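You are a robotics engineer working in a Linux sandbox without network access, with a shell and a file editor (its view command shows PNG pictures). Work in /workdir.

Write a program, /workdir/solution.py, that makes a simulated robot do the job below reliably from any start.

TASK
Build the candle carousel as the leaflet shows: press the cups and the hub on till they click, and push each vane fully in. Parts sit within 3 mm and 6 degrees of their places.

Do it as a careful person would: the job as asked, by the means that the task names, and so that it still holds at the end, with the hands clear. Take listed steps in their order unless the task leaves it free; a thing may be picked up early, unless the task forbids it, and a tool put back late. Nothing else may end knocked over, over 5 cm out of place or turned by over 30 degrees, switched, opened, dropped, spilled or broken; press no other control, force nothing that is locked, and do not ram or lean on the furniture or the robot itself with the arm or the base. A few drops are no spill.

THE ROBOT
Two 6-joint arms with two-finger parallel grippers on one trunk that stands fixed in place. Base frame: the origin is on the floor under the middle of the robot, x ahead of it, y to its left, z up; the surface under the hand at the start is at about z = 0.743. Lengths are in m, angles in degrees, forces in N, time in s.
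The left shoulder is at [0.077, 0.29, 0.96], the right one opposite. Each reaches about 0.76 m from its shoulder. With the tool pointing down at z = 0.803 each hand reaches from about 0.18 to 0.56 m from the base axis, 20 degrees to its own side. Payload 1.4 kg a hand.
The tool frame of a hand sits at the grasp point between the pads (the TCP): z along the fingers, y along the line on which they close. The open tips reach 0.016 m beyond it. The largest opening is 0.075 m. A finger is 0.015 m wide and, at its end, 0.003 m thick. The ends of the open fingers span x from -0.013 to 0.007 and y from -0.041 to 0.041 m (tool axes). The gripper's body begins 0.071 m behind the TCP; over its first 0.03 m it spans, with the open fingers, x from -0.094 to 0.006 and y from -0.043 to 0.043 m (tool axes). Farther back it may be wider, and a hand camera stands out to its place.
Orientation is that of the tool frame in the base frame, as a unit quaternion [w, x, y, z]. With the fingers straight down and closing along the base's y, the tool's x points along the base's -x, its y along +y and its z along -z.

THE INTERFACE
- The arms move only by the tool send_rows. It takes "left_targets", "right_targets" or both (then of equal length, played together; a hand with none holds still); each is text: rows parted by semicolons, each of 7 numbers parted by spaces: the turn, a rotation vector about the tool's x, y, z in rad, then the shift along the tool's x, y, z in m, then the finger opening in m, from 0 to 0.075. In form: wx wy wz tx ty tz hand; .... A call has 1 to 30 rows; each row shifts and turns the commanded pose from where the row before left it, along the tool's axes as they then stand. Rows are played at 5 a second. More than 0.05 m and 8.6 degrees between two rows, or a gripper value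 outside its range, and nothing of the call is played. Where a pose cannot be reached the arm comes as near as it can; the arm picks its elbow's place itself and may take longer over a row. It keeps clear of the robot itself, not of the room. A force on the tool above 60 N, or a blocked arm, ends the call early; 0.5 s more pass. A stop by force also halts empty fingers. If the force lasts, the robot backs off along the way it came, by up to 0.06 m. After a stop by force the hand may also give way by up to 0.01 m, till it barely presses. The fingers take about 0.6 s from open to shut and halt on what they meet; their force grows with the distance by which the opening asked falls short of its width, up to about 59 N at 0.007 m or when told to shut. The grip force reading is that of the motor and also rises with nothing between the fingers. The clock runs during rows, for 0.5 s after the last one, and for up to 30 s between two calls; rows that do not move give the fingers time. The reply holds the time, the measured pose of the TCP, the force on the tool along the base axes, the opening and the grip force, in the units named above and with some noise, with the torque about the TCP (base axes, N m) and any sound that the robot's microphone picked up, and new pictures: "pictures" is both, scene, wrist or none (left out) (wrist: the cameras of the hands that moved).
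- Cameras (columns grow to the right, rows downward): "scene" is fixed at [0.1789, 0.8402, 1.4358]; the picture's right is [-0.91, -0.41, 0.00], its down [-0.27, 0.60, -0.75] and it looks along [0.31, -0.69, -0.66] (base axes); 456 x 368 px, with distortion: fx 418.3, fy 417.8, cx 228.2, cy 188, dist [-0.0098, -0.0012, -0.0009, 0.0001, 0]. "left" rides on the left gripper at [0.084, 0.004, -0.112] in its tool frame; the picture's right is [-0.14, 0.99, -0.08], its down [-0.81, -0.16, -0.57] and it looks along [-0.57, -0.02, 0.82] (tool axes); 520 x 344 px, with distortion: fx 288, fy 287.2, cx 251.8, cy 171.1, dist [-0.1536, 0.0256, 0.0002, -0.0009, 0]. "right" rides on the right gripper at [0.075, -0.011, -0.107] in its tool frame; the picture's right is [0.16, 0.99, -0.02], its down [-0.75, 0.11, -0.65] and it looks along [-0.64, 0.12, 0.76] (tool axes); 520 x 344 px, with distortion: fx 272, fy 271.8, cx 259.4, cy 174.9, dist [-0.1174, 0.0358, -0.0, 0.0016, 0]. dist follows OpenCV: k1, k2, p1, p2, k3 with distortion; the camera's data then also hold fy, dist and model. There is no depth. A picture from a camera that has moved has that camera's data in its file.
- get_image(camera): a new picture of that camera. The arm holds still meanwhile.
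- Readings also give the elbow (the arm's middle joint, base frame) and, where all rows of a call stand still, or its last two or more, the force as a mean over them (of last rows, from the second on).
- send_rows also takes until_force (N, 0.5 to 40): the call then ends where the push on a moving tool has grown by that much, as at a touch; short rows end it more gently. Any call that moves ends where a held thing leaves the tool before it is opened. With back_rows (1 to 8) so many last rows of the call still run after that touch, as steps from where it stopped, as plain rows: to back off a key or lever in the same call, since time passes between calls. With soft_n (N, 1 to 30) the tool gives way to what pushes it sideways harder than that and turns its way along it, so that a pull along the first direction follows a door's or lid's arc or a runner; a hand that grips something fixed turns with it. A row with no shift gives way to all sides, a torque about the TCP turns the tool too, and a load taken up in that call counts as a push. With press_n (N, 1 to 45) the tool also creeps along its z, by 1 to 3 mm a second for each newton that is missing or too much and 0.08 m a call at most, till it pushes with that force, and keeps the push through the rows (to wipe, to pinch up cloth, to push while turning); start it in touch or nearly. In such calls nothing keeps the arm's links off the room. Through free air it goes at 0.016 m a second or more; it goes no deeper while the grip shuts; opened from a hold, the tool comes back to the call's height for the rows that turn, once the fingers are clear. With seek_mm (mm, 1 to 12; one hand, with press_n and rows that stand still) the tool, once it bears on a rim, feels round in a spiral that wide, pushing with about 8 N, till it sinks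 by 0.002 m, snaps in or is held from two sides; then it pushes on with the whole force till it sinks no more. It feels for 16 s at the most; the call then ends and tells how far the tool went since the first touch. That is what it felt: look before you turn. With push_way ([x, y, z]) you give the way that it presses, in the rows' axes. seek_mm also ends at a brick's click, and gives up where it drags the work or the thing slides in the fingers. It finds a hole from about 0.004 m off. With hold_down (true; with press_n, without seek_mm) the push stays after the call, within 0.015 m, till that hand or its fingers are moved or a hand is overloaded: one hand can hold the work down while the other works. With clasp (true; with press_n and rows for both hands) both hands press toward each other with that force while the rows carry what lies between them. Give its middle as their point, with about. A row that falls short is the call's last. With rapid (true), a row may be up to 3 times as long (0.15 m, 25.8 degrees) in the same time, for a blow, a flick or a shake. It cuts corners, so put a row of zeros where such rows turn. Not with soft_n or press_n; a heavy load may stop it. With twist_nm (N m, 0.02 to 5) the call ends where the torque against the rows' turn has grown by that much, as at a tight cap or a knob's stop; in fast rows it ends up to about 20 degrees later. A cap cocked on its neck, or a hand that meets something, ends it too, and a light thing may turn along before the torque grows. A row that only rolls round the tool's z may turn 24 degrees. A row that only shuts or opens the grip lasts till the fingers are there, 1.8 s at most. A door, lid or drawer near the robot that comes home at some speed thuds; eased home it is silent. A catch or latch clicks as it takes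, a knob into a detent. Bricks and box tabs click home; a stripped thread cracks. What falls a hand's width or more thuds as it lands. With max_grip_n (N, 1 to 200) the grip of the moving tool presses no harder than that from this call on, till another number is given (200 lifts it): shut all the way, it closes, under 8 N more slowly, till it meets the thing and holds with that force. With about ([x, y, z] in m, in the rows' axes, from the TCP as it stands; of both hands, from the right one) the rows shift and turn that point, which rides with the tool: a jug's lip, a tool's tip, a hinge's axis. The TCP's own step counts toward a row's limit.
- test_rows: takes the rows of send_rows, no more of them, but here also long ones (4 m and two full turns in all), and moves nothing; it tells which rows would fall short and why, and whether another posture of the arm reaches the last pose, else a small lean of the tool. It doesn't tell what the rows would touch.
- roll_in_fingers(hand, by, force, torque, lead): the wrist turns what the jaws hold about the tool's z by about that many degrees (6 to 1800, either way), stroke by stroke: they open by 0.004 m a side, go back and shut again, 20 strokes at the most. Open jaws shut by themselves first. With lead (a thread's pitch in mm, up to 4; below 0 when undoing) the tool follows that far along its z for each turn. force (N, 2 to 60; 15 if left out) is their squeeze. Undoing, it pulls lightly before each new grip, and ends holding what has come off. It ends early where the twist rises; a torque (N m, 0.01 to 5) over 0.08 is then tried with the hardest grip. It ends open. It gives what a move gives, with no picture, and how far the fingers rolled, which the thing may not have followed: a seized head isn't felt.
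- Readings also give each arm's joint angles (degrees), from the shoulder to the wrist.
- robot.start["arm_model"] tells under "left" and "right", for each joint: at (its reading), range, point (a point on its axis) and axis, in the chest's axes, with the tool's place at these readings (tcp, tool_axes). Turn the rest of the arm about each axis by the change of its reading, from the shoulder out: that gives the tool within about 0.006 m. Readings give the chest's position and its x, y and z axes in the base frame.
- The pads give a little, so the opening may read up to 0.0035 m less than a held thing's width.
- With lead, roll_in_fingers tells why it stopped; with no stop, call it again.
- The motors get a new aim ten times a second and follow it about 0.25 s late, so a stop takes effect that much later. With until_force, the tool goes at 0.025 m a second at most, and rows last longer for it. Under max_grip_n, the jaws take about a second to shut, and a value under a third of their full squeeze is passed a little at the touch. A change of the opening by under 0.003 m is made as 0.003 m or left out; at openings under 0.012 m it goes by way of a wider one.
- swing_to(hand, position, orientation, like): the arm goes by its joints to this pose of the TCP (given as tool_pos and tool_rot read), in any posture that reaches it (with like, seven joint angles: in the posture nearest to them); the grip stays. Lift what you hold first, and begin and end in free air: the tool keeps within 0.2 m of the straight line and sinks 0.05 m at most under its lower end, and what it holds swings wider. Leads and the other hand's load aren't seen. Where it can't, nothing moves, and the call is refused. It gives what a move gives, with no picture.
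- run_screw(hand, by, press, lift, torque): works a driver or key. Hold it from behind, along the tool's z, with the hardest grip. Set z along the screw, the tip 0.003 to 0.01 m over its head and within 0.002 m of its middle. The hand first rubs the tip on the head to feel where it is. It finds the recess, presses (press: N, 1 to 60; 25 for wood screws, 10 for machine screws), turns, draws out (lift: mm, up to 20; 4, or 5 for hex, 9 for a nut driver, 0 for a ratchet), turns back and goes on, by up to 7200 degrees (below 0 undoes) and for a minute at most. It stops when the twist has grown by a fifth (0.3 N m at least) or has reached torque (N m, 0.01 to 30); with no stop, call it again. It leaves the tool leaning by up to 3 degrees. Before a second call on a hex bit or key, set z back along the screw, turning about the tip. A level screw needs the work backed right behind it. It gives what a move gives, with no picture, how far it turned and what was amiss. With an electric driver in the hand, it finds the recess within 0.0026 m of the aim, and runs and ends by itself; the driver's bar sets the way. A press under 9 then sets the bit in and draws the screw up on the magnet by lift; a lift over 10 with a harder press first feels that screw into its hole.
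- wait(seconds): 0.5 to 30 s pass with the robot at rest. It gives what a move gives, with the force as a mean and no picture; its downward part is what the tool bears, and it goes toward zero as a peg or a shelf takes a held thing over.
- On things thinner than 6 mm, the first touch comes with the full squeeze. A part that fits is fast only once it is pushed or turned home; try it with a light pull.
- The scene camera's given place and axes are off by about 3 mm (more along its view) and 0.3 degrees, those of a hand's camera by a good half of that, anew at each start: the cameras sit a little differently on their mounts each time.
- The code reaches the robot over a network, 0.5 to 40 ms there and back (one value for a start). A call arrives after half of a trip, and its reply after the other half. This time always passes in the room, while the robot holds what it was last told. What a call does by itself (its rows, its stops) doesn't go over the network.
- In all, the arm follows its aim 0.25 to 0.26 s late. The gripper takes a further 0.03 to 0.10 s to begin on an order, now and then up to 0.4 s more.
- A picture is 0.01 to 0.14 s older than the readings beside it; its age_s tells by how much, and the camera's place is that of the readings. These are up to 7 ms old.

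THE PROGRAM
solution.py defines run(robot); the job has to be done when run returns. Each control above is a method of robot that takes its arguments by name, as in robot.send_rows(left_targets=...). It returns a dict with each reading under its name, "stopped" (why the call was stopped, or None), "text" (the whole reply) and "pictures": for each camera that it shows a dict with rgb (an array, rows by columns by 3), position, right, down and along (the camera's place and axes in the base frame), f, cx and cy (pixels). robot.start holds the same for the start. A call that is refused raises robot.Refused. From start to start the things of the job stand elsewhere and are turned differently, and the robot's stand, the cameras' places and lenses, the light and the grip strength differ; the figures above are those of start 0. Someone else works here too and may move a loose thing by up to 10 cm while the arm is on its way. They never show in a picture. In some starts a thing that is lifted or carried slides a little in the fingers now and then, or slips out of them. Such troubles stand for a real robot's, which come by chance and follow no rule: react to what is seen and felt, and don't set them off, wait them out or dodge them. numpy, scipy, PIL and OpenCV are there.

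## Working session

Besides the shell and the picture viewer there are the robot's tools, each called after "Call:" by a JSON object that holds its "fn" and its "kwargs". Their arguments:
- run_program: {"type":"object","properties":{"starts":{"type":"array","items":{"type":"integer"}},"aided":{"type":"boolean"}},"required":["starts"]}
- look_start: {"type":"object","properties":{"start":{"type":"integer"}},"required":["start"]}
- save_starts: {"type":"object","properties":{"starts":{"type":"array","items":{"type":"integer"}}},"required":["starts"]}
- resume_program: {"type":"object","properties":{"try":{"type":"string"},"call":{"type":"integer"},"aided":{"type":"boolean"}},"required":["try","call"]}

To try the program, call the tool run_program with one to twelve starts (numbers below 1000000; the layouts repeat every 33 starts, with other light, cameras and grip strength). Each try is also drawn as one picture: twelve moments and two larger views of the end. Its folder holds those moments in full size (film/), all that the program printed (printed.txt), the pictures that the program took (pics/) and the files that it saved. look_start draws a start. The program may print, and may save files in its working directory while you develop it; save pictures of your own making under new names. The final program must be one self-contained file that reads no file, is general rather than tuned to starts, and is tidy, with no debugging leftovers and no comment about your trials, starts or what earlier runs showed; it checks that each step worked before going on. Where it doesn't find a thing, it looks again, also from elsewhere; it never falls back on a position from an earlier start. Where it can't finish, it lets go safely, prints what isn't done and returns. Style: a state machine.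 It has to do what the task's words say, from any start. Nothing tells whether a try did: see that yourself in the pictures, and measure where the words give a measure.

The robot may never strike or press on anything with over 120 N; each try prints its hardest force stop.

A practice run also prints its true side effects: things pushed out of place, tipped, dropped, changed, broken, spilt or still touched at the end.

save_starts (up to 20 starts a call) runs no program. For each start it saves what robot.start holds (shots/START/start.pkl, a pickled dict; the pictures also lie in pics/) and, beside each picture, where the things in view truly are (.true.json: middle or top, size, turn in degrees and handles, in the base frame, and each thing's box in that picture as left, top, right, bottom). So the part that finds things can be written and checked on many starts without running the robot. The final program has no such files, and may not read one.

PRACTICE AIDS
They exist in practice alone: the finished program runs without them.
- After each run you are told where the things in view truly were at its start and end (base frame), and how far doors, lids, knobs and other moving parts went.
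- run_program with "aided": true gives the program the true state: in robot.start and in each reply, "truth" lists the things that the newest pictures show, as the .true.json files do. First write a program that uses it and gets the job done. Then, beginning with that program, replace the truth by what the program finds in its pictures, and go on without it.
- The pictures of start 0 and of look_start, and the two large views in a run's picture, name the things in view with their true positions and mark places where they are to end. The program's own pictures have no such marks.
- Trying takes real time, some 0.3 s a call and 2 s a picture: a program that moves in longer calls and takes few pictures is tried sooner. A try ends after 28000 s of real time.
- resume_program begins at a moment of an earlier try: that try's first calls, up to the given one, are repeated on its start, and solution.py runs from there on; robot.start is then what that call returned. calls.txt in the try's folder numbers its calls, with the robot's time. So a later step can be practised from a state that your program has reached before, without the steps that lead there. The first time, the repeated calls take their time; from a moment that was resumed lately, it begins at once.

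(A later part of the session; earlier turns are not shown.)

```bash
cd /workdir && cat src/c_parts.py src/f_find.py
```

```text
# ---------------------------------------------------------------------------
# The kit's parts, each made of convex pieces, and how they are fitted to pictures.
# ---------------------------------------------------------------------------

def redness(colour):
    return (colour[..., 0] - colour[..., 1]) / (colour[..., 0] + colour[..., 1] + 10)


def greenness(colour):
    return -redness(colour)


def yellowness(colour):
    return (colour[..., 1] - colour[..., 2]) / (colour[..., 1] + colour[..., 2] + 10)


def lightness(colour):
    return 0.5 * np.log(colour.sum(-1) + 30)


def darkness(colour):
    return -lightness(colour)


class Piece:
    """A convex body or a flat face. Its cue is a measure of colour that is higher on it than beside it."""

    def __init__(self, corners, cue=None, weight=1.0, facing=None):
        self.corners, self.cue, self.weight, self.facing = np.array(corners, float) * MM, cue, weight, facing
        self.planes = np.unique(ConvexHull(self.corners).equations.round(6), axis=0) if facing is None else None

    def hides(self, points, eye):
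        start = points @ self.planes[:, :3].T + self.planes[:, 3] + 0.3 * MM
        rate = (eye - points) @ self.planes[:, :3].T + 1e-12
        cross = -start / rate
        return np.where(rate < 0, cross, 0).max(1) < np.where(rate > 0, cross, 1).min(1)

    def skin(self, step=2.5 * MM):
        low, high = self.corners.min(0), self.corners.max(0)
        axes = [np.linspace(a, b, int((b - a) / step) + 2) for a, b in zip(low, high)]
        grid = np.stack(np.meshgrid(*axes), -1).reshape(-1, 3)
        outside = grid @ self.planes[:, :3].T + self.planes[:, 3]
        gap, face = outside.max(1), outside.argmax(1)
        return (grid - gap[:, None] * self.planes[face, :3])[abs(gap) < step / 2]


def turned(*profile, at=(0, 0, 0)):
    """The corners of a round body, from its (radius, height) pairs in mm."""
    count = 4 * int(2.5 * np.sqrt(max(radius for radius, _ in profile)))
    return np.concatenate([ring(np.arange(count) * 2 * np.pi / count, radius, height) for radius, height in profile]) + at


def slab(outline, *heights):
    return [(x, y, z) for z in heights for x, y, *_ in outline]


STUDS = ring(np.arange(4) * 90 * DEG, 90, 18)
PEGS = ring(np.arange(3) * 120 * DEG, 43, 8)
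SLOT_SLANT = 35 * DEG
SLOTS = [turn(EZ, a) @ pose((36, 0, 14), EX * SLOT_SLANT) for a in np.arange(6) * 60 * DEG]
HEXAGON = ring((np.arange(6) + 0.5) * 60 * DEG, 41.57)
BLADE = [(x, y * way) for x, y in [(22, 8), (86, 22), (96, 19), (100, 11)] for way in (1, -1)]
TAB = [(x, y * way) for x, y in [(0, 6.5), (2, 8), (22, 8)] for way in (1, -1)]

SHAPES = {
    "foot": [Piece(turned((112, 0), (112, 14), (108.3, 18)), darkness, 0.6), Piece(turned((10.8, 18), (10.8, 23.6)), yellowness),
             Piece(turned((2.7, 23.6), (2.7, 73), (1.7, 74)))]
            + [Piece(turned((2.7, 0), (2.7, 6), (2.1, 7), at=stud), yellowness, 2.0) for stud in STUDS],
    "cup": [Piece(turned((11, 0), (11, 12)), yellowness, 0.7), Piece(turned((18, 12), (18, 13)), yellowness),
            Piece(turned((11.5, 13), (11.5, 28)), None, 0.7), Piece(turned((9.7, 28)), darkness, 0.7, EZ),
            Piece(turned((3.3, 0)), darkness, 3.0, -EZ)],
    "candle": [Piece(turned((8.2, 0), (9, 1), (9, 60), (4.3, 68.2)), redness)],
    "spindle": [Piece(turned((62, 0), (62, 8)), None, 0.5), Piece(turned((62, 8)), facing=EZ), Piece(turned((9, 8), (9, 188), (7.5, 190))),
                Piece(turned((3.9, 190), (3.9, 203), (2.8, 204.2)))]
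               + [Piece(turned((2.5, 0), (2.5, 7), (1.8, 8), at=peg), yellowness, 2.0) for peg in PEGS],
    "fir": [Piece(turned((9, 0), (9, 12.1)), None, 0.5), Piece(turned((14.5, 12.1), (14.5, 21.2), (8.8, 30.5)), greenness),
            Piece(turned((12.1, 30.5), (5.8, 43.6)), greenness), Piece(turned((8.5, 43.6), (0.9, 61.7)), greenness)],
    "hub": [Piece(slab(HEXAGON, 0, 28), None, 0.5), Piece(slab(HEXAGON, 28), facing=EZ),
            Piece(turned((11, 28), (11, 44), (8.9, 49.3), (3, 52.4)), redness)]
           + [Piece(carry(slot, slab([(0, -7.8), (0, 7.8)], -2.3, 2.3)), darkness, 2.0, slot[:3, 0]) for slot in SLOTS],
    "vane": [Piece(slab(outline, -2, 2), None, 0.5) for outline in (BLADE, TAB)]
            + [Piece(slab(outline, z), lightness, 1.0, EZ * np.sign(z)) for outline in (BLADE, TAB) for z in (-2, 2)],
}
SKINS = {kind: np.concatenate([p.skin() for p in pieces if p.planes is not None]) for kind, pieces in SHAPES.items()}

RESTING_TILTS = {"cup": (0, 60, 112, 180), "candle": (0, 90), "spindle": (0,), "fir": (0, 105), "hub": (0, 90), "vane": (0,)}


def resting_pose(kind, tilt, scale):
    """The pose of a part that lies tilted so, with its middle over the origin."""
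    skin = carry(turn(EY, tilt), SKINS[kind]) * scale
    return pose([*-skin.mean(0)[:2], -skin[:, 2].min()], EY * tilt)


Fitting = namedtuple("Fitting", "count base places outward depth clicks")
FITTINGS = {
    "cup": Fitting(4, "foot", pose(STUDS), EZ, 7, True),
    "candle": Fitting(4, "cup", [pose(14 * EZ)], EZ, 14, False),
    "spindle": Fitting(1, "foot", [pose(24 * EZ)], EZ, 50, False),
    "fir": Fitting(3, "spindle", pose(PEGS), EZ, 8, False),
    "hub": Fitting(1, "spindle", [pose(190 * EZ)], EZ, 14, True),
    "vane": Fitting(6, "hub", SLOTS @ pose(-20.4 * EX), EX, 20.4, False),
}


class Seat:
    """The place for a part on another one, or (with no base) on the table."""

    def __init__(self, kind, base, local):
        self.kind, self.base, self.local, self.part = kind, base, local, None

    @property
    def pose(self):
        return self.base.pose @ nudged(self.local, self.local[:3, 3] * (self.base.scale * MM - 1)) if self.base else self.local

    @property
    def outward(self):
        return self.pose[:3, :3] @ FITTINGS[self.kind].outward if self.base else EZ

    @property
    def depth(self):
        return FITTINGS[self.kind].depth * self.base.scale * MM if self.base else 0.0

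    @property
    def mouth(self):
        return self.pose[:3, 3] + self.outward * self.depth

    def way_left(self, part):
        return (part.place - self.pose[:3, 3]) @ self.outward

    @property
    def axes(self):
        """Two directions across the mouth and the one out of it, as rows."""
        across = unit(np.cross(self.outward, self.pose[:3, 1]))
        return np.array([across, np.cross(self.outward, across), self.outward])

    @property
    def entrance(self):
        """Points that have to be seen to bring a part in."""
        return self.mouth + ring(range(6), 7 * MM, 4 * MM) @ self.axes


class Part:
    def __init__(self, kind, at, scale):
        self.kind, self._pose, self.scale = kind, at, scale
        self.seat, self.missed, self.shifts = None, 0, 0
        self.seats = [Seat(name, self, local) for name, fitting in FITTINGS.items() if fitting.base == kind for local in fitting.places]

    @property
    def pose(self):
        return self._pose

    @pose.setter
    def pose(self, at):
        for rider in self.riders():
            rider.pose = at @ inverse(self._pose) @ rider.pose
        self._pose = at

    def riders(self):
        return [seat.part for seat in self.seats if seat.part]

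    def family(self):
        return [self] + [member for rider in self.riders() for member in rider.family()]

    @property
    def place(self):
        return self.pose[:3, 3]

    @property
    def fallen(self):
        return bool(tilt_of(self.pose) > 20 * DEG)

    def point(self, local):
        """Where a point of the part's drawing (in metres) is."""
        return carry(self.pose, np.asarray(local) * self.scale)

    def middle(self):
        return self.point(SKINS[self.kind].mean(0))

    def skin(self):
        return self.point(SKINS[self.kind])

    def hides(self, points, eye):
        points, eye = (carry(inverse(self.pose), p) / self.scale for p in (points, eye))
        hidden, along = np.zeros(len(points), bool), unit(eye - points)
        for piece in SHAPES[self.kind]:
            centre = piece.corners.mean(0)
            near = length(np.cross(centre - points, along)) < length(piece.corners - centre).max()
            if piece.planes is not None and near.any():
                hidden[near] |= piece.hides(points[near], eye)
        return hidden


def outline_of(part, view, others=(), spacing=3.0):
    """The visible points of the part's outlines: places, pixels, outward normals and piece numbers."""
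    found = [(np.zeros((0, 3)), np.zeros((0, 3)), np.zeros(0, int))]
    for number, piece in enumerate(SHAPES[part.kind]):
        corners = part.point(piece.corners)
        local = (corners - view.eye) @ view.camera[:3, :3]
        away = piece.facing is not None and unit(view.eye - corners.mean(0)) @ part.pose[:3, :3] @ piece.facing < 0.15
        corners, local = corners[local[:, 2] > 0.02], local[local[:, 2] > 0.02]
        if away or not piece.weight or len(corners) < 3:
            continue
        flat = local[:, :2] / local[:, 2:] * view.focal
        loop = cv2.convexHull(flat.astype(np.float32), returnPoints=False).ravel()
        loop = np.r_[loop, loop[0]]
        run = np.r_[0, np.cumsum(np.minimum(length(np.diff(flat[loop], axis=0)), 400))]
        count = int(np.clip(run[-1] / spacing, 10, 150))
        marks = np.interp((np.arange(count) + 0.5) / count * run[-1], run, np.arange(len(loop)))
        edge = np.minimum(marks.astype(int), len(loop) - 2)
        along = corners[loop[edge + 1]] - corners[loop[edge]]
        found.append((corners[loop[edge]] + (marks - edge)[:, None] * along, unit(along), np.full(count, number)))
    points, along, numbers = (np.concatenate(column) for column in zip(*found))
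    pixels = view.project(points)
    seen = sample(view.free, pixels) > 4
    if part.kind == "vane":
        seen &= abs(carry(inverse(part.pose), points)[:, 0] / part.scale - BLADE[0][0] * MM) > 0.01 * MM
    for other in {part, *others}:
        seen[seen] = ~other.hides(points[seen], view.eye)
    normals = unit(view.project(points + along * 0.1 * MM) - pixels)[:, ::-1] * (1, -1)
    return points[seen], pixels[seen], normals[seen], numbers[seen]


def edge_profiles(part, view, pixels, normals, numbers, reach):
    """How much like the part's edge the picture is at each half pixel along each normal, from 0 to 1."""
    steps = np.arange(-2 * reach - 4, 2 * reach + 5) / 2
    line = pixels[:, None] + normals[:, None] * steps[:, None]
    aside = (normals[:, ::-1] * (0.6, -0.6))[:, None]
    one, two = sample(view.colour, line + aside), sample(view.colour, line - aside)
    colour = (one + two) / 2
    gain = colour / (colour.mean(1, keepdims=True) + 1)
    light = colour * gain / 2
    slope = length(light[:, 5:-3] - light[:, 3:-5]) - 0.5 * length((one - two) * gain)[:, 4:-4]
    slope = np.maximum(slope, 0) * (sample(view.free, line[:, 4:-4]) > 3)
    for number, piece in enumerate(SHAPES[part.kind]):
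        if piece.cue:
            cue = piece.cue(colour[numbers == number])
            slope[numbers == number] *= np.clip((cue[:, :-8] - cue[:, 8:]) / 0.08, 0.05, 1)
    return slope / (slope + 8)


def freedoms(shift, tilt=(0, 0, 0), growth=0.0, axes=np.eye(3)):
    """The ways in which a pose is in doubt (mm and degrees along the axes), as columns."""
    doubt = np.diag(np.r_[np.multiply(shift, MM), np.multiply(tilt, DEG), growth])
    doubt[:6] = np.kron(np.eye(2), axes) @ doubt[:6]
    return doubt[:, doubt.any(0)]


def best_shift(profiles, rates, weights, reach):
    """A search for the change of pose that brings most of an outline onto edges."""
    random = np.random.default_rng(0)
    centres, rows = np.zeros((1, rates.shape[1])), np.arange(len(profiles))
    for spread, blur in ((1.3, 3.0), (0.5, 2.0), (0.2, 1.5), (0.08, 1.0)):
        soft = np.pad(ndimage.gaussian_filter1d(profiles, blur, axis=1) - profiles.mean(1, keepdims=True), ((0, 0), (1, 1)))
        tries = np.r_[centres, centres[random.integers(len(centres), size=400)] + spread * random.standard_normal((400, rates.shape[1]))]
        index = np.clip(np.round(2 * (tries @ rates.T + reach)).astype(int) + 1, 0, soft.shape[1] - 1)
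        merit = soft[rows, index] @ weights / weights.sum() - 0.002 * (tries ** 2).sum(1)
        centres = tries[np.argsort(-merit)[:8]]
    return centres[0]


def fit(doubts, views, others=(), slack=0.7 * MM):
    """Move the parts, each within its freedoms, till their outlines lie on the pictures' edges.

    Each camera may be off by slack. For each part, gives the share of its outline that found an edge.
    """
    if not views:
        return [0.0] * len(doubts)
    parts, starts = list(doubts), np.cumsum([0] + [ways.shape[1] for ways in doubts.values()])
    state = np.zeros(starts[-1] + 6 * len(views))
    origins = [(part.pose, part.scale, part.middle()) for part in parts]
    cameras, views = [view.camera for view in views], [copy.copy(view) for view in views]
    for stage in range(3):
        rates, lines, weights, owners = [], [], [], []
        for (i, part), (j, view) in itertools.product(enumerate(parts), enumerate(views)):
            points, pixels, normals, numbers = outline_of(part, view, [*parts, *others])
            pull = ((view.project(points[:, None] + np.eye(3) * 1e-5) - pixels[:, None]) * normals[:, None]).sum(2) / 1e-5
            rate = np.zeros((len(points), len(state)))
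            twist = np.c_[pull, np.cross(points - part.middle(), pull), ((points - part.place) * pull).sum(1)]
            rate[:, starts[i]:starts[i + 1]] = twist @ doubts[part]
            rate[:, starts[-1] + 6 * j:starts[-1] + 6 * j + 6] = -slack * np.c_[pull, 3 * np.cross(points - view.eye, pull)]
            rates.append(rate)
            lines.append((part, view, pixels, normals, numbers))
            weights.append(np.array([piece.weight for piece in SHAPES[part.kind]])[numbers])
            owners.append(np.full(len(points), i))
        rates, weights, owners = (np.concatenate(column) for column in (rates, weights, owners))
        if len(rates) < 8:
            return [0.0] * len(parts)
        reach = 4 if stage else int(np.clip(3 * np.percentile(length(rates), 90), 4, 45))
        profiles = np.concatenate([edge_profiles(*line, reach) for line in lines])
        steps, rows, change = np.arange(-2 * reach, 2 * reach + 1) / 2, np.arange(len(rates)), np.zeros(len(state))
        for i in range(len(parts) if stage == 0 else 0):
            mine = np.flatnonzero(owners == i)
            mine, columns = mine[::len(mine) // 700 + 1], slice(starts[i], starts[i + 1])
            if len(mine) >= 8:
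                change[columns] = best_shift(profiles[mine], rates[mine, columns], weights[mine], reach)
        peaks = profiles * (profiles >= ndimage.maximum_filter1d(profiles, 3, axis=1))
        for width in ((2.5, 2.0, 1.5), (2.0, 1.5, 1.2), (1.2, 1.0))[stage]:
            now = rates @ change
            best = (peaks ** 2 * np.exp(-0.5 * ((steps - now[:, None]) / width) ** 2))[:, 1:-1].argmax(1) + 1
            before, here, after = (profiles[rows, best + k] for k in (-1, 0, 1))
            edge = steps[best] + np.clip(0.25 * (after - before) / np.maximum(2 * here - before - after, 1e-6), -0.25, 0.25)
            match = np.clip(2.5 * peaks[rows, best] - 0.3, 0, 1) / (1 + ((edge - now) / width) ** 4)
            firm = rates.T * (2 * weights * match)
            change = np.linalg.solve(firm @ rates + np.eye(len(state)), firm @ edge - state)
        state += change
        for i, (part, (first, scale, middle)) in enumerate(zip(parts, origins)):
            twist = doubts[part] @ state[starts[i]:starts[i + 1]]
            part.pose, part.scale = pose(middle + twist[:3], twist[3:6]) @ pose(-middle) @ first, scale * (1 + twist[6])
        for view, camera, twist in zip(views, cameras, slack * state[starts[-1]:].reshape(-1, 6)):
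            view.camera = nudged(camera, twist[:3], 3 * twist[3:])
    return [(weights * match)[owners == i].sum() / (weights[owners == i].sum() + 5) for i in range(len(parts))]


# ---------------------------------------------------------------------------
# Finding parts: pictures are laid onto levels above the table, where only
# the colours and edges that truly lie at that height agree between them.
# ---------------------------------------------------------------------------

CELL = 2 * MM
RAIL_HEIGHT = 14 * MM
RAILS = np.array([23, 83]) * MM


class Overview:
    def __init__(self, views, low=(0.14, -0.66), high=(0.86, 0.74)):
        self.views, self.low = views, np.array(low)
        self.coarse = np.ceil((np.array(high) - low) / (4 * CELL)).astype(int)
        self.levels = {}

    def level(self, height):
        """Edges (their direction doubled, as complex numbers) at a height, and how red, green and brassy it is there."""
        if height not in self.levels:
            cells = (np.moveaxis(np.indices(self.coarse), 0, -1) * 4 + 1.5) * CELL + self.low
            points = np.dstack([cells, np.full(self.coarse, height)])
            sums, total = 0, 0.3
            for view in self.views:
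                near = np.minimum(0.4 / length(points - view.eye), 1) ** 3 * unit(view.eye - points)[..., 2]
                sight = cv2.resize(np.dstack([view.project(points), near]).astype(np.float32), None, fx=4, fy=4)
                colour = sample(view.colour, sight[..., :2])
                weight = sight[..., 2] * (sample(view.free, sight[..., :2]) > 7)
                down, across = np.gradient(colour, axis=(0, 1))
                edges = ((down + 1j * across) ** 2).sum(2)
                sums = sums + weight * np.array([edges / (abs(edges) + 60), np.clip(redness(colour) / 0.15 - 2.2, 0, 1),
                                                 np.clip(greenness(colour) / 0.1 - 0.5, 0, 1), np.clip(yellowness(colour) / 0.12 - 1, 0, 1)])
                total = total + weight
            self.levels[height] = sums / total
        return self.levels[height][0], *self.levels[height][1:].real

    def outline_votes(self, corners, height, blur=0.6):
        """How well a flat outline lies on edges, for each place of its origin."""
        half = int(length(corners).max() / CELL + 3 * blur) + 2
        kernel = np.zeros((2 * half + 1,) * 2, complex)
        for a, b in zip(corners, np.roll(corners, -1, 0)):
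            cells = np.round(half - np.linspace(a, b, 100)[:, :2] / CELL).astype(int)
            np.add.at(kernel, tuple(cells.T), -np.exp(-2j * heading(b - a)) * length(b - a))
        kernel = ndimage.gaussian_filter(kernel / abs(kernel).sum(), blur)
        return signal.fftconvolve(self.level(height)[0], kernel, "same").real

    def guesses(self, kind, floor, scale, lying=False):
        """Places at which a part of this kind may stand or lie at this height, the likeliest first."""
        def circle(radius, height, blur=0.6):
            return self.outline_votes(turned((radius, 0)) * MM * scale, floor + height * MM * scale, blur)

        def colour(channel, *heights):
            votes = [ndimage.gaussian_filter(self.level(floor + height * MM * scale)[channel], 2.5) for height in heights]
            return np.min(votes, 0)

        yaws = None
        if kind == "vane":
            outline = np.array([(x, y, 0) for x, y in (TAB + BLADE)[::2] + (TAB + BLADE)[::-2]]) * MM * scale
            turns = np.arange(0, 360, 5) * DEG
            votes = np.array([self.outline_votes(carry(turn(EZ, a), outline), floor + 4 * MM, 0.9) for a in turns], np.float32)
            votes, yaws, floor = votes.max(0), turns[votes.argmax(0)], floor + 2 * MM
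        elif lying:
            votes = {"cup": lambda: circle(16, 14, 1.2) * colour(3, 14) * 1.5,
                     "candle": lambda: ndimage.gaussian_filter(colour(1, 9), 7) * 2,
                     "fir": lambda: ndimage.gaussian_filter(colour(2, 12), 4),
                     "hub": lambda: colour(1, 36)}[kind]()
        else:
            votes = {"foot": lambda: np.max([circle(radius, 14, 1.5) for radius in range(102, 124, 3)], 0),
                     "cup": lambda: (circle(18, 14) + circle(10, 28)) * colour(3, 14) / 2,
                     "spindle": lambda: circle(62, 8),
                     "candle": lambda: colour(1, 14, 28, 42),
                     "fir": lambda: colour(2, 28, 42),
                     "hub": lambda: colour(1, 42) - 0.5 * colour(1, 8)}[kind]()
        peaks = np.argwhere((votes == ndimage.maximum_filter(votes, 15)) & (votes > 0.08))
        return [pose([*(self.low + peak * CELL), floor], EZ * (0 if yaws is None else yaws[tuple(peak)]))
                for peak in peaks[np.argsort(-votes[tuple(peaks.T)])]]


def find_turn(part, views, others=()):
    """Turn the foot, spindle or hub about its axis so that its studs, pegs or faces lie as the pictures show."""
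    if part.kind == "hub":
        tries = [Part("hub", part.pose @ turn(EZ, a * DEG), part.scale) for a in (0, 15, 30, -15)]
        scores = [fit({hub: freedoms((2, 2, 1), (0, 0, 5))}, views, others)[0] for hub in tries]
        part.pose = tries[np.argmax(scores)].pose
    elif part.kind in ("foot", "spindle"):
        pins = (STUDS if part.kind == "foot" else PEGS) + (0, 0, 4)
        turns = np.arange(-180 / len(pins), 180 / len(pins)) * DEG
        points = part.point([carry(turn(EZ, a), pins * MM) for a in turns]).reshape(-1, 3)
        votes = np.zeros(len(turns))
        for view in views:
            pixels = view.project(points)
            seen = sample(view.free, pixels) > 5
            for other in others:
                seen &= ~other.hides(points, view.eye)
            brass = np.where(seen, yellowness(sample(view.colour, pixels)), 1.0).reshape(len(turns), -1).T.ravel()
            brass = ndimage.white_tophat(brass, 15 if part.kind == "foot" else 25, mode="wrap")
            votes += (np.minimum(brass, 0.2).reshape(len(pins), -1).T * seen.reshape(len(turns), -1)).sum(1)
        part.pose = part.pose @ turn(EZ, turns[ndimage.gaussian_filter1d(votes, 1.5, mode="wrap").argmax()])


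def likeness(kind, at, scale, views, others=()):
    """How well the pictures show a part of this kind in about this pose, from 0 to 1."""
    return fit({Part(kind, at, scale): freedoms((1, 1, 1), (1, 1, 1))}, views, others)[0]


def turn_by_rider(part, seat, views, others):
    """Turn the part so that the seat comes under the rider that shows best on its circle. Tells whether one showed."""
    radius = length((seat.pose[:3, 3] - part.place)[:2])
    circle = part.pose @ turn(EZ, np.arange(0, 2 * np.pi, 12 * MM / radius)) @ inverse(part.pose) @ seat.pose
    riders = [Part(seat.kind, at, part.scale) for at in circle]
    scores = [fit({rider: freedoms((1, 4, 1), axes=rider.pose[:3, :3])}, views, others)[0] for rider in riders]
    if max(scores) > 0.42:
        angle = heading(riders[np.argmax(scores)].place - part.place) - heading(seat.pose[:3, 3] - part.place)
        part.pose = part.pose @ turn(EZ, wrap(angle, 2 * np.pi / FITTINGS[seat.kind].count))
    return max(scores) > 0.42


def follow_turn(part, views, others):
    """Find the turn of a part that carries others; their places tell its like sides apart."""
    others = [other for other in others if other not in part.family()]
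    seats = [seat for seat in part.seats if len(FITTINGS[seat.kind].places) > 1]
    taken = np.array([seat.part is not None for seat in seats])
    if part.kind == "hub" or not taken.any() or not turn_by_rider(part, seats[0], views, [part, *others]):
        find_turn(part, views, others)
    if 0 < taken.sum() < len(seats):
        shown = np.array([likeness(seat.kind, seat.pose, part.scale, views, [part, *others]) for seat in seats])
        merits = [np.roll(taken, k) @ np.maximum(shown, 0.3) + 0.15 * (k == 0) for k in range(len(seats))]
        part.pose = part.pose @ turn(EZ, np.argmax(merits) * 2 * np.pi / len(seats))


def nearest_views(views, place, count=7):
    seeing = [view for view in views if sample(view.free, view.project(place + ring([0, 2, 4], 0.01))).max() > 8]
    return sorted(seeing, key=lambda view: length(view.eye - place))[:count]


def overlap(part, others):
    tree = cKDTree(part.skin()[::5, :2])
    return any((tree.query(other.skin()[::9, :2], distance_upper_bound=3 * MM)[0] < 1).mean() > 0.3
               or (cKDTree(other.skin()[::3, :2]).query(part.middle()[:2])[0] < 4 * MM) for other in others)


def find_standing(kind, count, overview, floor, scale, known):
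    """Up to count parts of a kind that stand at this height, apart from the known things."""
    found = []
    doubt = freedoms((6, 6, 7), growth=0.04) if scale is None else freedoms((2, 2, 1.5), (0, 0, 2 * (kind == "vane")))
    guesses = (Part(kind, at, scale or 1.0) for at in overview.guesses(kind, floor, scale or 1.0))
    for part in itertools.islice((part for part in guesses if not overlap(part, known)), count + 4):
        views = nearest_views(overview.views, part.middle())
        if kind != "hub":
            fit({part: doubt}, views, known)
        find_turn(part, views, known)
        found.append((fit({part: freedoms((1, 1, 1), (0, 0, 2), 0.01 * (scale is None))}, views, known)[0], part))
    chosen = []
    for score, part in sorted(found, key=lambda pair: -pair[0]):
        if score > 0.42 and len(chosen) < count and not overlap(part, chosen):
            chosen.append(part)
    return chosen


def find_strayed(kind, overview, floor, scale, known, seats):
    """Where a part may have come to rest, in any of its ways, on the table, on other things or in a seat; the likeliest first."""
    def apart(part, others):
        return all(length((other.middle() - part.middle())[:2]) > 16 * MM for other in others if other.kind == kind)

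    def score(part, count, *doubts):
        views = nearest_views(overview.views, part.middle(), count)
        shares = [fit({part: freedoms([doubt] * 3, [2 * doubt] * 3)}, views, known)[0] for doubt in doubts]
        return shares[-1] * (len(views) > 1 and apart(part, known))

    tries = [Part(kind, nudged(seat.pose, out * seat.outward), scale) for seat in seats for out in (0, 10 * MM)]
    for height, tilt in itertools.product(floor + np.array([0, 16, 32]) * MM, RESTING_TILTS[kind]):
        rest = resting_pose(kind, tilt * DEG, scale) if tilt else np.eye(4)
        places = (at for at in overview.guesses(kind, height, scale, tilt > 0) if apart(Part(kind, at @ rest, scale), known))
        yaws = np.arange(0, 360, 30) if tilt % 180 else (0, 20, 40) if kind == "hub" else (0,)
        tries += [Part(kind, at @ turn(EZ, yaw * DEG) @ rest, scale) for at in itertools.islice(places, 4) for yaw in yaws]
    tries.sort(key=lambda part: -score(part, 3, 4))
    found = []
    for share, part in sorted(((score(part, 6, 3, 1), part) for part in tries[:10]), key=lambda pair: -pair[0]):
        if share > 0.42 and apart(part, found):
            if tilt_of(part.pose) < 6 * DEG:
                part.pose = pose(part.middle(), EZ * heading(part.pose[:3, 0])) @ pose(-SKINS[kind].mean(0) * scale)
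            found.append(part)
    return found


def follow_creep(vane, views, others):
    """Find how far a fitted vane has crept out of its slot; it droops the more, the farther. Tells how well it shows."""
    seat, across = vane.seat, np.cross(EZ, vane.seat.outward)
    tries = [Part("vane", nudged(seat.pose, out * MM * seat.outward, across / (23 - out)), vane.scale) for out in (0, 4, 8, 12)]
    others = [other for other in others if other is not vane]
    shares = [fit({trial: freedoms((2.5, 1, 1), (2, 2, 2), axes=seat.pose[:3, :3])}, views, others)[0] for trial in tries]
    vane.pose = tries[np.argmax(shares)].pose
    return max(shares)
```

```bash
cd /workdir && cat dev/lib.py dev/ed.py dev/show.py dev/tq.py; sed -n 1,140p src/a_kin.py
```

```text
import glob, pickle, sys, time, json
for f in sorted(glob.glob('/workdir/src/*.py')): exec(compile(open(f).read(), f, 'exec'))
from mont import mont
np.set_printoptions(precision=2, suppress=True, linewidth=200)
class FakeArm: pass
def read_tool(r, side):
    q = r[side + '_tool_rot']; return pose(r[side + '_tool_pos'], Rotation.from_quat(q[1:] + q[:1]).as_rotvec())
def old_views(run, cals, tags=('cal',)):
    V = []; prev = {s: np.zeros(6) for s in SIDES}
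    for tag, side, cp, cR, r in pickle.load(open(f'/workdir/runs/{run}/log.pkl', 'rb')):
        if side is None or side + '_tool_pos' not in r: continue
        a = FakeArm(); a.read_tool = read_tool(r, side); a.angles = posture_for(side, a.read_tool)[0]; a.play = np.clip((a.angles - prev[side]) / 0.005, -1, 1); prev[side] = a.angles
        if tag in tags and r['pictures']:
            a.width = r[side + '_gripper_width']; a.calibration = cals[side]
            v = View(r['pictures'][side], a); v.truth = r.get('truth'); v.side = side; V.append(v)
    return V
def truth(s): return json.load(open(f'/workdir/shots/{s}/pics/000_scene.true.json'))['things']
def plane_image(v, origin, right, up, x0, x1, y0, y1, res, grid=None):
    X, Y = np.meshgrid(np.arange(x0, x1, res), np.arange(y1, y0, -res))
    uv = v.project(origin + X[..., None] * right + Y[..., None] * up).astype(np.float32)
    im = cv2.remap(v.rgb, uv, None, cv2.INTER_CUBIC)[..., ::-1].copy()
    if grid:
        for x in np.arange(np.ceil(x0 / grid), x1 / grid):
            for y in np.arange(np.ceil(y0 / grid), y1 / grid):
                cv2.circle(im, (int(round((x * grid - x0) / res)), int(round((y1 - y * grid) / res))), 2 if x == 0 or y == 0 else 1, (255, 255, 0) if (x % 2 == 0 and y % 2 == 0) else (255, 0, 0), -1)
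    return im
def overlay(v, parts, others=(), crop=None, zoom=3, size=None):
    im = cv2.resize(v.rgb[..., ::-1], None, fx=zoom, fy=zoom, interpolation=cv2.INTER_CUBIC); allp = []
    for p in parts:
        px = outline_of(p, v, [*parts, *others])[1]; allp.append(px)
        for q in (px + 0.5) * zoom - 0.5: cv2.circle(im, tuple(np.round(q * 16).astype(int)), 14, (255, 255, 0), -1, cv2.LINE_AA, 4)
    if crop and len(allp[0]):
        a = np.maximum(allp[0].min(0) - crop, 0).astype(int) * zoom; b = (allp[0].max(0) + crop).astype(int) * zoom; im = im[a[1]:b[1], a[0]:b[0]]
    if size: s = min(size[0] / im.shape[1], size[1] / im.shape[0]); im = cv2.resize(im, None, fx=s, fy=s, interpolation=cv2.INTER_AREA if s < 1 else cv2.INTER_CUBIC)
    return im[::-1, ::-1].copy()
def load_cals(s):
    cal = pickle.load(open('/workdir/tmp/cal2.pkl', 'rb')); cals = {k: Calibration(k) for k in SIDES}
    for k in SIDES: cals[k].adopt(cal[s][k])
    return cals
def load(run):
    D = pickle.load(open(f'/workdir/runs/{run}/dev.pkl', 'rb')); cals = {k: Calibration(k) for k in SIDES}
    for k in SIDES: cals[k].adopt(D['cals'][k])
    class Lazy(dict):
        def __len__(s): return len(D['views'])
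        def __missing__(s, i):
            v = View.__new__(View); v.__dict__.update(D['views'][i]); v.calibration = cals[v.side]
            v.colour = np.sqrt(cv2.GaussianBlur(v.rgb.astype(np.float32) ** 2, (0, 0), 0.7)); v.locate(); v.free = v._beside_hand(); s[i] = v; return v
    D['calibrations'] = cals
    return Lazy(), D
class FakeRobot:
    class Refused(Exception): pass
    def __init__(self, s):
        self.start = pickle.load(open(f'/workdir/shots/{s}/start.pkl', 'rb')); self.T = {k: read_tool(self.start, k) for k in SIDES}; self.w = {k: .075 for k in SIDES}; self.rows = 0
    def reply(self):
        r = dict(self.start)
        for k, T in self.T.items():
            x, y, z, w = Rotation.from_matrix(T[:3, :3]).as_quat(); r[k + '_tool_pos'] = list(T[:3, 3]); r[k + '_tool_rot'] = [w, x, y, z]; r[k + '_gripper_width'] = self.w[k]
        return r
    def swing_to(self, **k): return self.reply()
    def send_rows(self, **a):
        for k in SIDES:
            for row in a.get(k + '_targets', '').split(';'):
                if row: v = np.array(row.split(), float); self.T[k] = self.T[k] @ pose(v[3:6], v[:3]); self.w[k] = v[6]; self.rows += 1
        return self.reply()
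def fake_bench(s):
    S = pickle.load(open(f'/workdir/tmp/scene{s}.pkl', 'rb')); B = Bench(FakeRobot(s))
    for A in B.arms: A.calibration.adopt(S['cals'][A.side])
    B.parts = [Part(*p) for p in S['parts']]; B.foot = B.parts[0]; B.unseen_height = 0; B.table = B.parts[0].place[2]; B.scale = B.parts[0].scale
    for A in B.arms: B.rest(A)
    return B
def scene(run):
    s = int(run.split('start')[1]); V, D = load(run); S = pickle.load(open(f'/workdir/tmp/scene{s}.pkl', 'rb'))
    for k in SIDES: D['calibrations'][k].adopt(S['cals'][k])
    return [V[i] for i in range(min(len(V), 28))], [Part(*p) for p in S['parts']], S
class Run:
    """Views of a run made with dev/hook.py: R[i] is a View with .parts as believed before it was taken."""
    def __init__(s, run):
        s.dir = f'/workdir/runs/{run}'; s.meta = []; f = open(s.dir + '/views.pkl', 'rb')
        while True:
            try: s.meta.append(pickle.load(f))
            except EOFError: break
        s.files = sorted((f for f in glob.glob(s.dir + '/pics/*.png') if 'scene' not in f), key=lambda p: int(p.split('/')[-1].split('_')[0]))
        st = sorted(glob.glob(s.dir + '/state_*.pkl'), key=lambda p: int(p.split('_')[-1][:-4])); s.S = pickle.load(open(st[0], 'rb')) if st else None
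        s.cals = {k: Calibration(k) for k in SIDES}
        if st:
            for k in SIDES: s.cals[k].adopt(s.S['cals'][k])
        s.cache = {}
    def __len__(s): return len(s.meta)
    def __getitem__(s, i):
        if isinstance(i, slice): return [s[k] for k in range(*i.indices(len(s)))]
        if i not in s.cache:
            v = View.__new__(View); v.__dict__.update(s.meta[i]); v.calibration = s.cals[v.side]
            v.rgb = cv2.imdecode(v.png, 1) if hasattr(v, 'png') else cv2.imread(s.files[i + len(s.files) - len(s.meta)])[..., ::-1].copy()
            v.colour = np.sqrt(cv2.GaussianBlur(v.rgb.astype(np.float32) ** 2, (0, 0), 0.7))
            if i < 28: v.locate()
            v.free = v._beside_hand(); s.cache[i] = v
        return s.cache[i]
    def parts(s, i): return parts_of(s.meta[i]['parts'])
def parts_of(snap):
    P = [Part(*p[:3]) for p in snap]
    for p, q in zip(P, snap):
        if q[3]: p.seat = P[q[3][0]].seats[q[3][1]]; p.seat.part = p
    return P
class OtherHand:
    def __init__(s, views): s.views = views
    def hides(s, points, eye):
        v = min(s.views, key=lambda v: length(v.eye - eye)); return hand_hides(*v.other, points, eye)
def crop(v, P, half, parts=(), others=(), size=380, camera=None):
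    if camera is not None: v = copy.copy(v); v.camera = camera
    c = v.project(P); h = half * MM / length(v.eye - P) * v.focal[0]; z = size / 2 / h
    im = cv2.warpAffine(v.rgb[..., ::-1], np.array([[z, 0, size / 2 - z * c[0]], [0, z, size / 2 - z * c[1]]]), (size, size), flags=cv2.INTER_CUBIC)
    for p in parts:
        for q in (outline_of(p, v, [*parts, *others], 2)[1] - c) * z + size / 2: cv2.circle(im, tuple(np.round(q * 16).astype(int)), 14, (255, 255, 0), -1, cv2.LINE_AA, 4)
    return im[::-1, ::-1].copy()
def fit_views(*a, **k):
    """fit, also giving the views with their adjusted cameras"""
    made = []; old = copy.copy
    def spy(x): y = old(x); made.append(y); return y
    copy.copy = spy
    try: return fit(*a, **k), made
    finally: copy.copy = old
def state_bench(run, call):
    S = pickle.load(open(f'/workdir/runs/{run}/state_{call}.pkl', 'rb')); B = Bench(FakeRobot(int(run.split('start')[1]) % 33))
    m = {}; f = open(f'/workdir/runs/{run}/views.pkl', 'rb')
    while len(m) < 2: d = pickle.load(f); m[d['side']] = d
    for A in B.arms: A.calibration.adopt(S['cals'][A.side]); A.lens = carry(inverse(m[A.side]['read_tool']), m[A.side]['read_camera'][:3, 3])
    B.parts = parts_of(S['parts']); B.foot = B.all('foot')[0]; B.unseen_height = 0.0
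    for k in ('clutter', 'table', 'scale', 'borders', 'rails'): setattr(B, k, S[k])
    P = Planner(B); P.site = S['site']; return B, P
def sub(f,a,b):
    f='/workdir/src/'+[n for n in __import__('os').listdir('/workdir/src') if n.startswith(f+'_')][0]
    s=open(f).read(); assert s.count(a)==1,(f,a,s.count(a)); open(f,'w').write(s.replace(a,b))
def cut(f,a,b,new):
    """replace from the start of a up to (not including) b; b=None: to the end"""
    f='/workdir/src/'+[n for n in __import__('os').listdir('/workdir/src') if n.startswith(f+'_')][0]
    s=open(f).read(); assert s.count(a)==1,(f,a,s.count(a)); i=s.index(a); j=len(s) if b is None else s.index(b,i+1); open(f,'w').write(s[:i]+new+s[j:])
from lib import *
# show.py RUN out cols zoom [o] i j k ...   (o: overlay the parts as believed at the next view)
R=Run(sys.argv[1]); a=sys.argv[5:]; o=a[0]=='o'; ids=[int(x) for x in a[o:]]; z=float(sys.argv[4])
ims=[cv2.resize(overlay(R[i],R.parts(min(i+1,len(R)-1)),zoom=2),None,fx=z/2,fy=z/2,interpolation=cv2.INTER_AREA) if o else cv2.resize(R[i].rgb[::-1,::-1,::-1].copy(),None,fx=z,fy=z,interpolation=cv2.INTER_CUBIC) for i in ids]
mont(ims,sys.argv[2],int(sys.argv[3]),1,['%d %s'%(i,R[i].side) for i in ids])
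from lib import *
R=Run(sys.argv[1])
for i in range(int(sys.argv[3]),int(sys.argv[4])):
    T=R.meta[i]['truth']; T=T.get('things') if isinstance(T,dict) else T
    print(i,R.meta[i]['side'][0],*['%s %s %s;'%(t['name'][-4:],(np.array(t['centre'])*1000).round(1),{k:v for k,v in t.items() if k not in ('name','centre','size','box')}) for t in T if any(s in t['name'] for s in sys.argv[2].split(','))])
"""Build the candle carousel in the leaflet's order: cups, candles, spindle, firs, hub, vanes."""
import contextlib
import copy
import heapq
import itertools
from collections import namedtuple

import cv2
import numpy as np
from scipy import ndimage, signal, sparse
from scipy.sparse.csgraph import connected_components
from scipy.spatial import ConvexHull, cKDTree
from scipy.spatial.transform import Rotation

# ---------------------------------------------------------------------------
# Poses are 4 x 4 matrices; lengths are in metres, angles in radians.
# ---------------------------------------------------------------------------

MM = 1e-3
DEG = np.pi / 180
EX, EY, EZ = np.eye(3)


def pose(place=(0, 0, 0), rotvec=(0, 0, 0)):
    place, rotvec = np.asarray(place, float), np.array(rotvec, float)
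    T = np.zeros((place + rotvec).shape[:-1] + (4, 4))
    T[..., :3, :3], T[..., :3, 3], T[..., 3, 3] = Rotation.from_rotvec(rotvec).as_matrix(), place, 1
    return T


def turn(axis, angle):
    return pose(rotvec=np.multiply.outer(angle, axis))


def combinations(*values):
    return np.array(list(itertools.product(*values))).T


def inverse(T):
    return np.linalg.inv(T)


def carry(T, points):
    return np.asarray(points, float) @ T[:3, :3].T + T[:3, 3]


def rotvec_of(T):
    return Rotation.from_matrix(T[:3, :3]).as_rotvec()


def nudged(T, shift=(0, 0, 0), rotvec=(0, 0, 0)):
    """T shifted, and turned about its own origin, both in the axes of its parent frame."""
    out = pose(T[:3, 3] + shift, rotvec)
    out[:3, :3] = out[:3, :3] @ T[:3, :3]
    return out


def between(A, B, share):
    return nudged(A, share * (B[:3, 3] - A[:3, 3]), share * rotvec_of(B @ inverse(A)))


def length(v):
    return np.linalg.norm(v, axis=-1)


def unit(v):
    return v / np.maximum(length(v), 1e-12)[..., None]


def heading(v):
    return np.arctan2(v[1], v[0])


def wrap(angle, period=2 * np.pi):
    return (angle + period / 2) % period - period / 2


def tilt_of(T):
    return np.arccos(np.clip(T[2, 2], -1, 1))


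def ring(angles, radius=1.0, height=0.0):
    angles = np.asarray(angles, float)
    return np.stack([radius * np.cos(angles), radius * np.sin(angles), height + 0 * angles], -1)


def hand_pose(place, yaw, pitch, roll=0.0):
    """The tool at place, its fingers swung by pitch from straight down toward the heading yaw."""
    return pose(place) @ turn(EZ, yaw) @ turn(EY, np.pi - pitch) @ turn(EZ, roll)


# ---------------------------------------------------------------------------
# Kinematics. Both arms are alike; a posture is six angles, counted from the
# one with the upper arm upright and all the rest pointing ahead.
# ---------------------------------------------------------------------------

SIDES = {"left": 1.0, "right": -1.0}
JOINT_AXES = (2, 1, 1, 1, 2, 0)
LINKS = np.array([(0.02, 0, 0), (0, 0, 0.264), (0.245, 0, 0.06), (0.074, 0, 0), (0.0353, 0, 0), (0.131, 0, -0.044)])
UPPER_ARM, FOREARM, ELBOW_CROOK = length(LINKS[1]), length(LINKS[2]), np.arctan2(LINKS[2, 0], LINKS[2, 2])
JOINT_LOW = np.array([-100, -60, -88, -88, -88, -118]) * DEG
JOINT_HIGH = np.array([100, 118, 80, 88, 88, 118]) * DEG
FLANGE = turn(EY, np.pi / 2)
LINK_MASSES = (0.0, 1.47, 0.98, 0.47, 0.4, 0.7)
MASS_CENTRES = np.array([(0, 0, 0), (0, 0, 0.132), (0.122, 0, 0.03), (0.052, 0, 0.05), (0.035, 0, 0), (0.04, 0, -0.004)])


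def shoulder(side):
    return np.array([0.06, 0.3 * SIDES[side], 0.96])


def link_frames(side, angles):
    """The frames of the six links and of the tool, for one posture or a stack of them."""
    angles = np.asarray(angles, float)
    frames = np.zeros(angles.shape[:-1] + (7, 4, 4))
    T, offset = np.eye(4), shoulder(side)
    for j, axis in enumerate(JOINT_AXES):
        u, v = (axis + 1) % 3, (axis + 2) % 3
        step = np.zeros(angles.shape[:-1] + (4, 4))
        step[..., axis, axis] = step[..., 3, 3] = 1
        step[..., u, u] = step[..., v, v] = np.cos(angles[..., j])
        step[..., v, u] = np.sin(angles[..., j])
        step[..., u, v] = -step[..., v, u]
        step[..., :3, 3] = offset
        T = frames[..., j, :, :] = T @ step
        offset = LINKS[j]
    frames[..., 6, :, :] = T @ pose(offset) @ FLANGE
    return frames


def tool_at(side, angles):
    return link_frames(side, angles)[..., 6, :, :]


def joint_axes(frames):
    return np.einsum("...jab,jb->...ja", frames[..., :6, :3, :3], np.eye(3)[list(JOINT_AXES)])


def joint_margin(angles):
    return np.minimum(angles - JOINT_LOW, JOINT_HIGH - angles).min(-1)
```

```bash
cd /workdir && grep -n -B3 -A12 "PRODS" runs/057_start114/dev.txt | cut -c1-220 | head -90; cat runs/057_start114/calls.txt | sed -n 250,275p | cut -c1-200
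```

```text
54-      true vanes t1885  -169:13.8 -109:11.8 -49:9.4 131:0.0
55-      turn hub 0.2
56-  audit t1908 c93 [ 2.7 10.2 16.6 13.1][ 131.4  -48.6 -168.6 -108.6]
57:choose t1908 c93 PRODS l-169+r-49 r-109
58-  prod t1948 c106 
59-   scene
60-      true vanes t1948  -169:8.2 -109:4.3 -49:3.4 131:3.1
61-      turn hub 0.0
62-  audit t1977 c122 [ 5.   4.9 11.2  6.3][ 131.6  -48.4 -168.4 -108.4]
63:choose t1977 c122 PRODS r-168
64-  prod t1990 c126 
65-   scene
66-      true vanes t1990  -170:4.3 -109:9.0 -49:4.1 131:4.7
67-      turn hub -0.7
68-  audit t2019 c141 [ 5.7  4.7  5.4 10.2][ 131.1  -48.9 -168.9 -108.9]
69:choose t2019 c141 PRODS r-109
70-  prod t2030 c145 
71-   scene
72-      true vanes t2030  -170:6.8 -110:3.9 -50:5.2 130:4.4
73-      turn hub -0.7
74-  audit t2056 c160 [6.5 6.3 8.8 5.4][ 130.7  -49.3 -169.3 -109.3]
75-choose t2056 c160 JOB twirl right hub [ 401.9 -119.2  969.5] -> [ 401.9 -119.2  969.5] turn 60 pitch 29 cost 0.0
76-      fit confirm [] hub 0.00 [0. 0. 0.] [-0.  0. -0.]
77-      fit confirm [38] hub 0.79 [-0.9  0.2  1.2] [ 0.   0.  -0.2]
78-      fit confirm [38, 39] hub 0.79 [-0.  -0.   0.4] [ 0.  0. -0.]
79-  approach t2065 c167 miss [-0.2 -0.3 -0.1]
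80-PEEK approach   t2065.4 [0. 0.] z878 y-11 | -170: 7.5 z982 t35 y-170, -110: 3.8 z982 t145 y-110, -50: 4.4 z982 t35 y-50, 131: 5.1 z982 t35 y130,
81-  twirl t2070 c169 
--
127-      true vanes t2141  -171:6.3 -112:14.9 -52:13.6 9:7.1 128:2.9
128-      turn hub -0.1
129-  audit t2164 c253 [ 8.9  8.1  5.  16.6 14.9][-171.    9.  129. -111.  -51.]
130:choose t2164 c253 PRODS l-111+r-51
131-   !! 2186.1 {'right hand out of reach, approached as far as the arm can': 'row 17 (row 17: the arm would meet the other arm; short by 0.01 m and 2.0 degrees)'}
132-## Setback in 'prod': right hand out of reach, approached as far as the arm can
133-  recover t2187 c259 
134:choose t2187 c259 PRODS l-111+r-51
135-   !! 2200.0 {'right hand out of reach, approached as far as the arm can': 'row 26 (row 26: the arm would meet the other arm; short by 0.017 m and 2.0 degrees)'}
136-## Setback in 'prod': right hand out of reach, approached as far as the arm can
137-  recover t2201 c265 
138:choose t2201 c265 PRODS l-111+r-51
139-   !! 2212.2 {'right hand out of reach, approached as far as the arm can': 'row 13 (row 13: the arm would meet the other arm; short by 0.007 m and 2.0 degrees)'}
140-## Setback in 'prod': right hand out of reach, approached as far as the arm can
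141-  recover t2213 c271 
142:choose t2213 c271 PRODS l-111+r-51
143-   !! 2224.7 {'right hand out of reach, approached as far as the arm can': 'row 19 (row 19: the arm would meet the other arm; short by 0.018 m and 2.0 degrees)'}
144-## Setback in 'prod': right hand out of reach, approached as far as the arm can
145-  recover t2226 c278 
146:choose t2226 c278 PRODS l-111+r-51
147-   !! 2236.2 {'right hand out of reach, approached as far as the arm can': 'row 13 (row 13: the arm would meet the other arm; short by 0.006 m and 2.0 degrees)'}
148-## Setback in 'prod': right hand out of reach, approached as far as the arm can
149-  recover t2237 c284 
150:choose t2237 c284 PRODS l-111+r-51
151-  prod t2254 c293 
152-   scene
153-      true vanes t2254  -175:7.5 -114:8.3 -54:5.2 5:6.8 126:6.5
154-      turn hub -3.2
155-  audit t2282 c309 [ 9.1  9.1  8.1 10.1  7. ][-173.9    6.1  126.1 -113.9  -53.9]
156-choose t2282 c309 JOB twirl right hub [ 402.4 -118.9  969.3] -> [ 402.4 -118.9  969.3] turn -90 pitch 37 cost 0.4
157-      fit confirm [] hub 0.00 [0. 0. 0.] [ 0. -0.  0.]
158-      fit confirm [68] hub 0.76 [-1.4 -0.5  1.2] [ 0.  -0.  -0.7]
159-      fit confirm [68, 69] hub 0.72 [-0.3  0.1  0.5] [0.  0.  0.1]
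160-  approach t2294 c316 miss [-0.6  0.4 -0.3]
161-PEEK approach   t2293.7 [0. 0.] z878 y44 | -175: 7.7 z982 t35 y-175, -115: 8.3 z981 t35 y-115, -54: 5.2 z982 t145 y-55, 5: 6.7 z982 t35 y5, 126: 6.5 z982 t35 y125,
162-  twirl t2299 c318 
--
168-      fit confirm [70, 71] hub 0.84 [ 0.  -0.1  0.2] [0.  0.  0.1]
169-  review t2308 c325 
170-PEEK review     t2308.5 [0. 0.] z878 y-45 | -145: 14.6 z977 t145 y-145, -83: 7.9 z982 t35 y-84, 35: 16.0 z975 t36 y33, 96: 8.8 z982 t35 y96,
171:choose t2308 c325 PRODS l97+r-83 l157
172-  prod t2341 c344 
173-   scene
174-      true vanes t2341  -138:14.7 -77:0.8 42:15.8 103:1.6
175-      turn hub 6.8
176-## Setback in 'audit': a vane is not where it was
177-  recover t2371 c361 
178-  search t2416 c383 parts 20
179:choose t2416 c383 PRODS l44+r-136
180-  prod t2449 c398 
181-   scene
182-      true vanes t2449  -135:16.7 -71:6.2 44:14.3 109:-1.9
183-      turn hub 5.5
184-## Setback in 'audit': a vane is not where it was
185-  recover t2479 c415 
186-      fit likeness [87] vane 0.36 [2.3 0.6 1. ] [ 0.5  0.1 -1. ]
187-  search t2509 c435 parts 20
188-choose t2509 c435 
189-  finish t2518 c436 
190-## Not done: 2 x vane not fitted, a vane is not fully home.
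250 336.2 s get_image
251 336.9 s send_rows
252 336.9 s get_image
253 337.8 s send_rows
254 338.5 s send_rows
255 338.5 s get_image
256 339.2 s send_rows
257 339.2 s get_image
258 340.1 s send_rows
259 340.8 s send_rows
260 340.8 s get_image
261 341.5 s send_rows
262 341.5 s get_image
263 342.4 s send_rows
264 343.1 s send_rows
265 345.0 s send_rows
266 346.1 s send_rows
267 347.9 s send_rows
268 348.8 s send_rows
269 350.1 s send_rows
270 353.8 s send_rows
271 355.0 s send_rows
272 357.5 s send_rows
273 358.4 s send_rows
274 359.5 s send_rows
275 362.2 s send_rows
```

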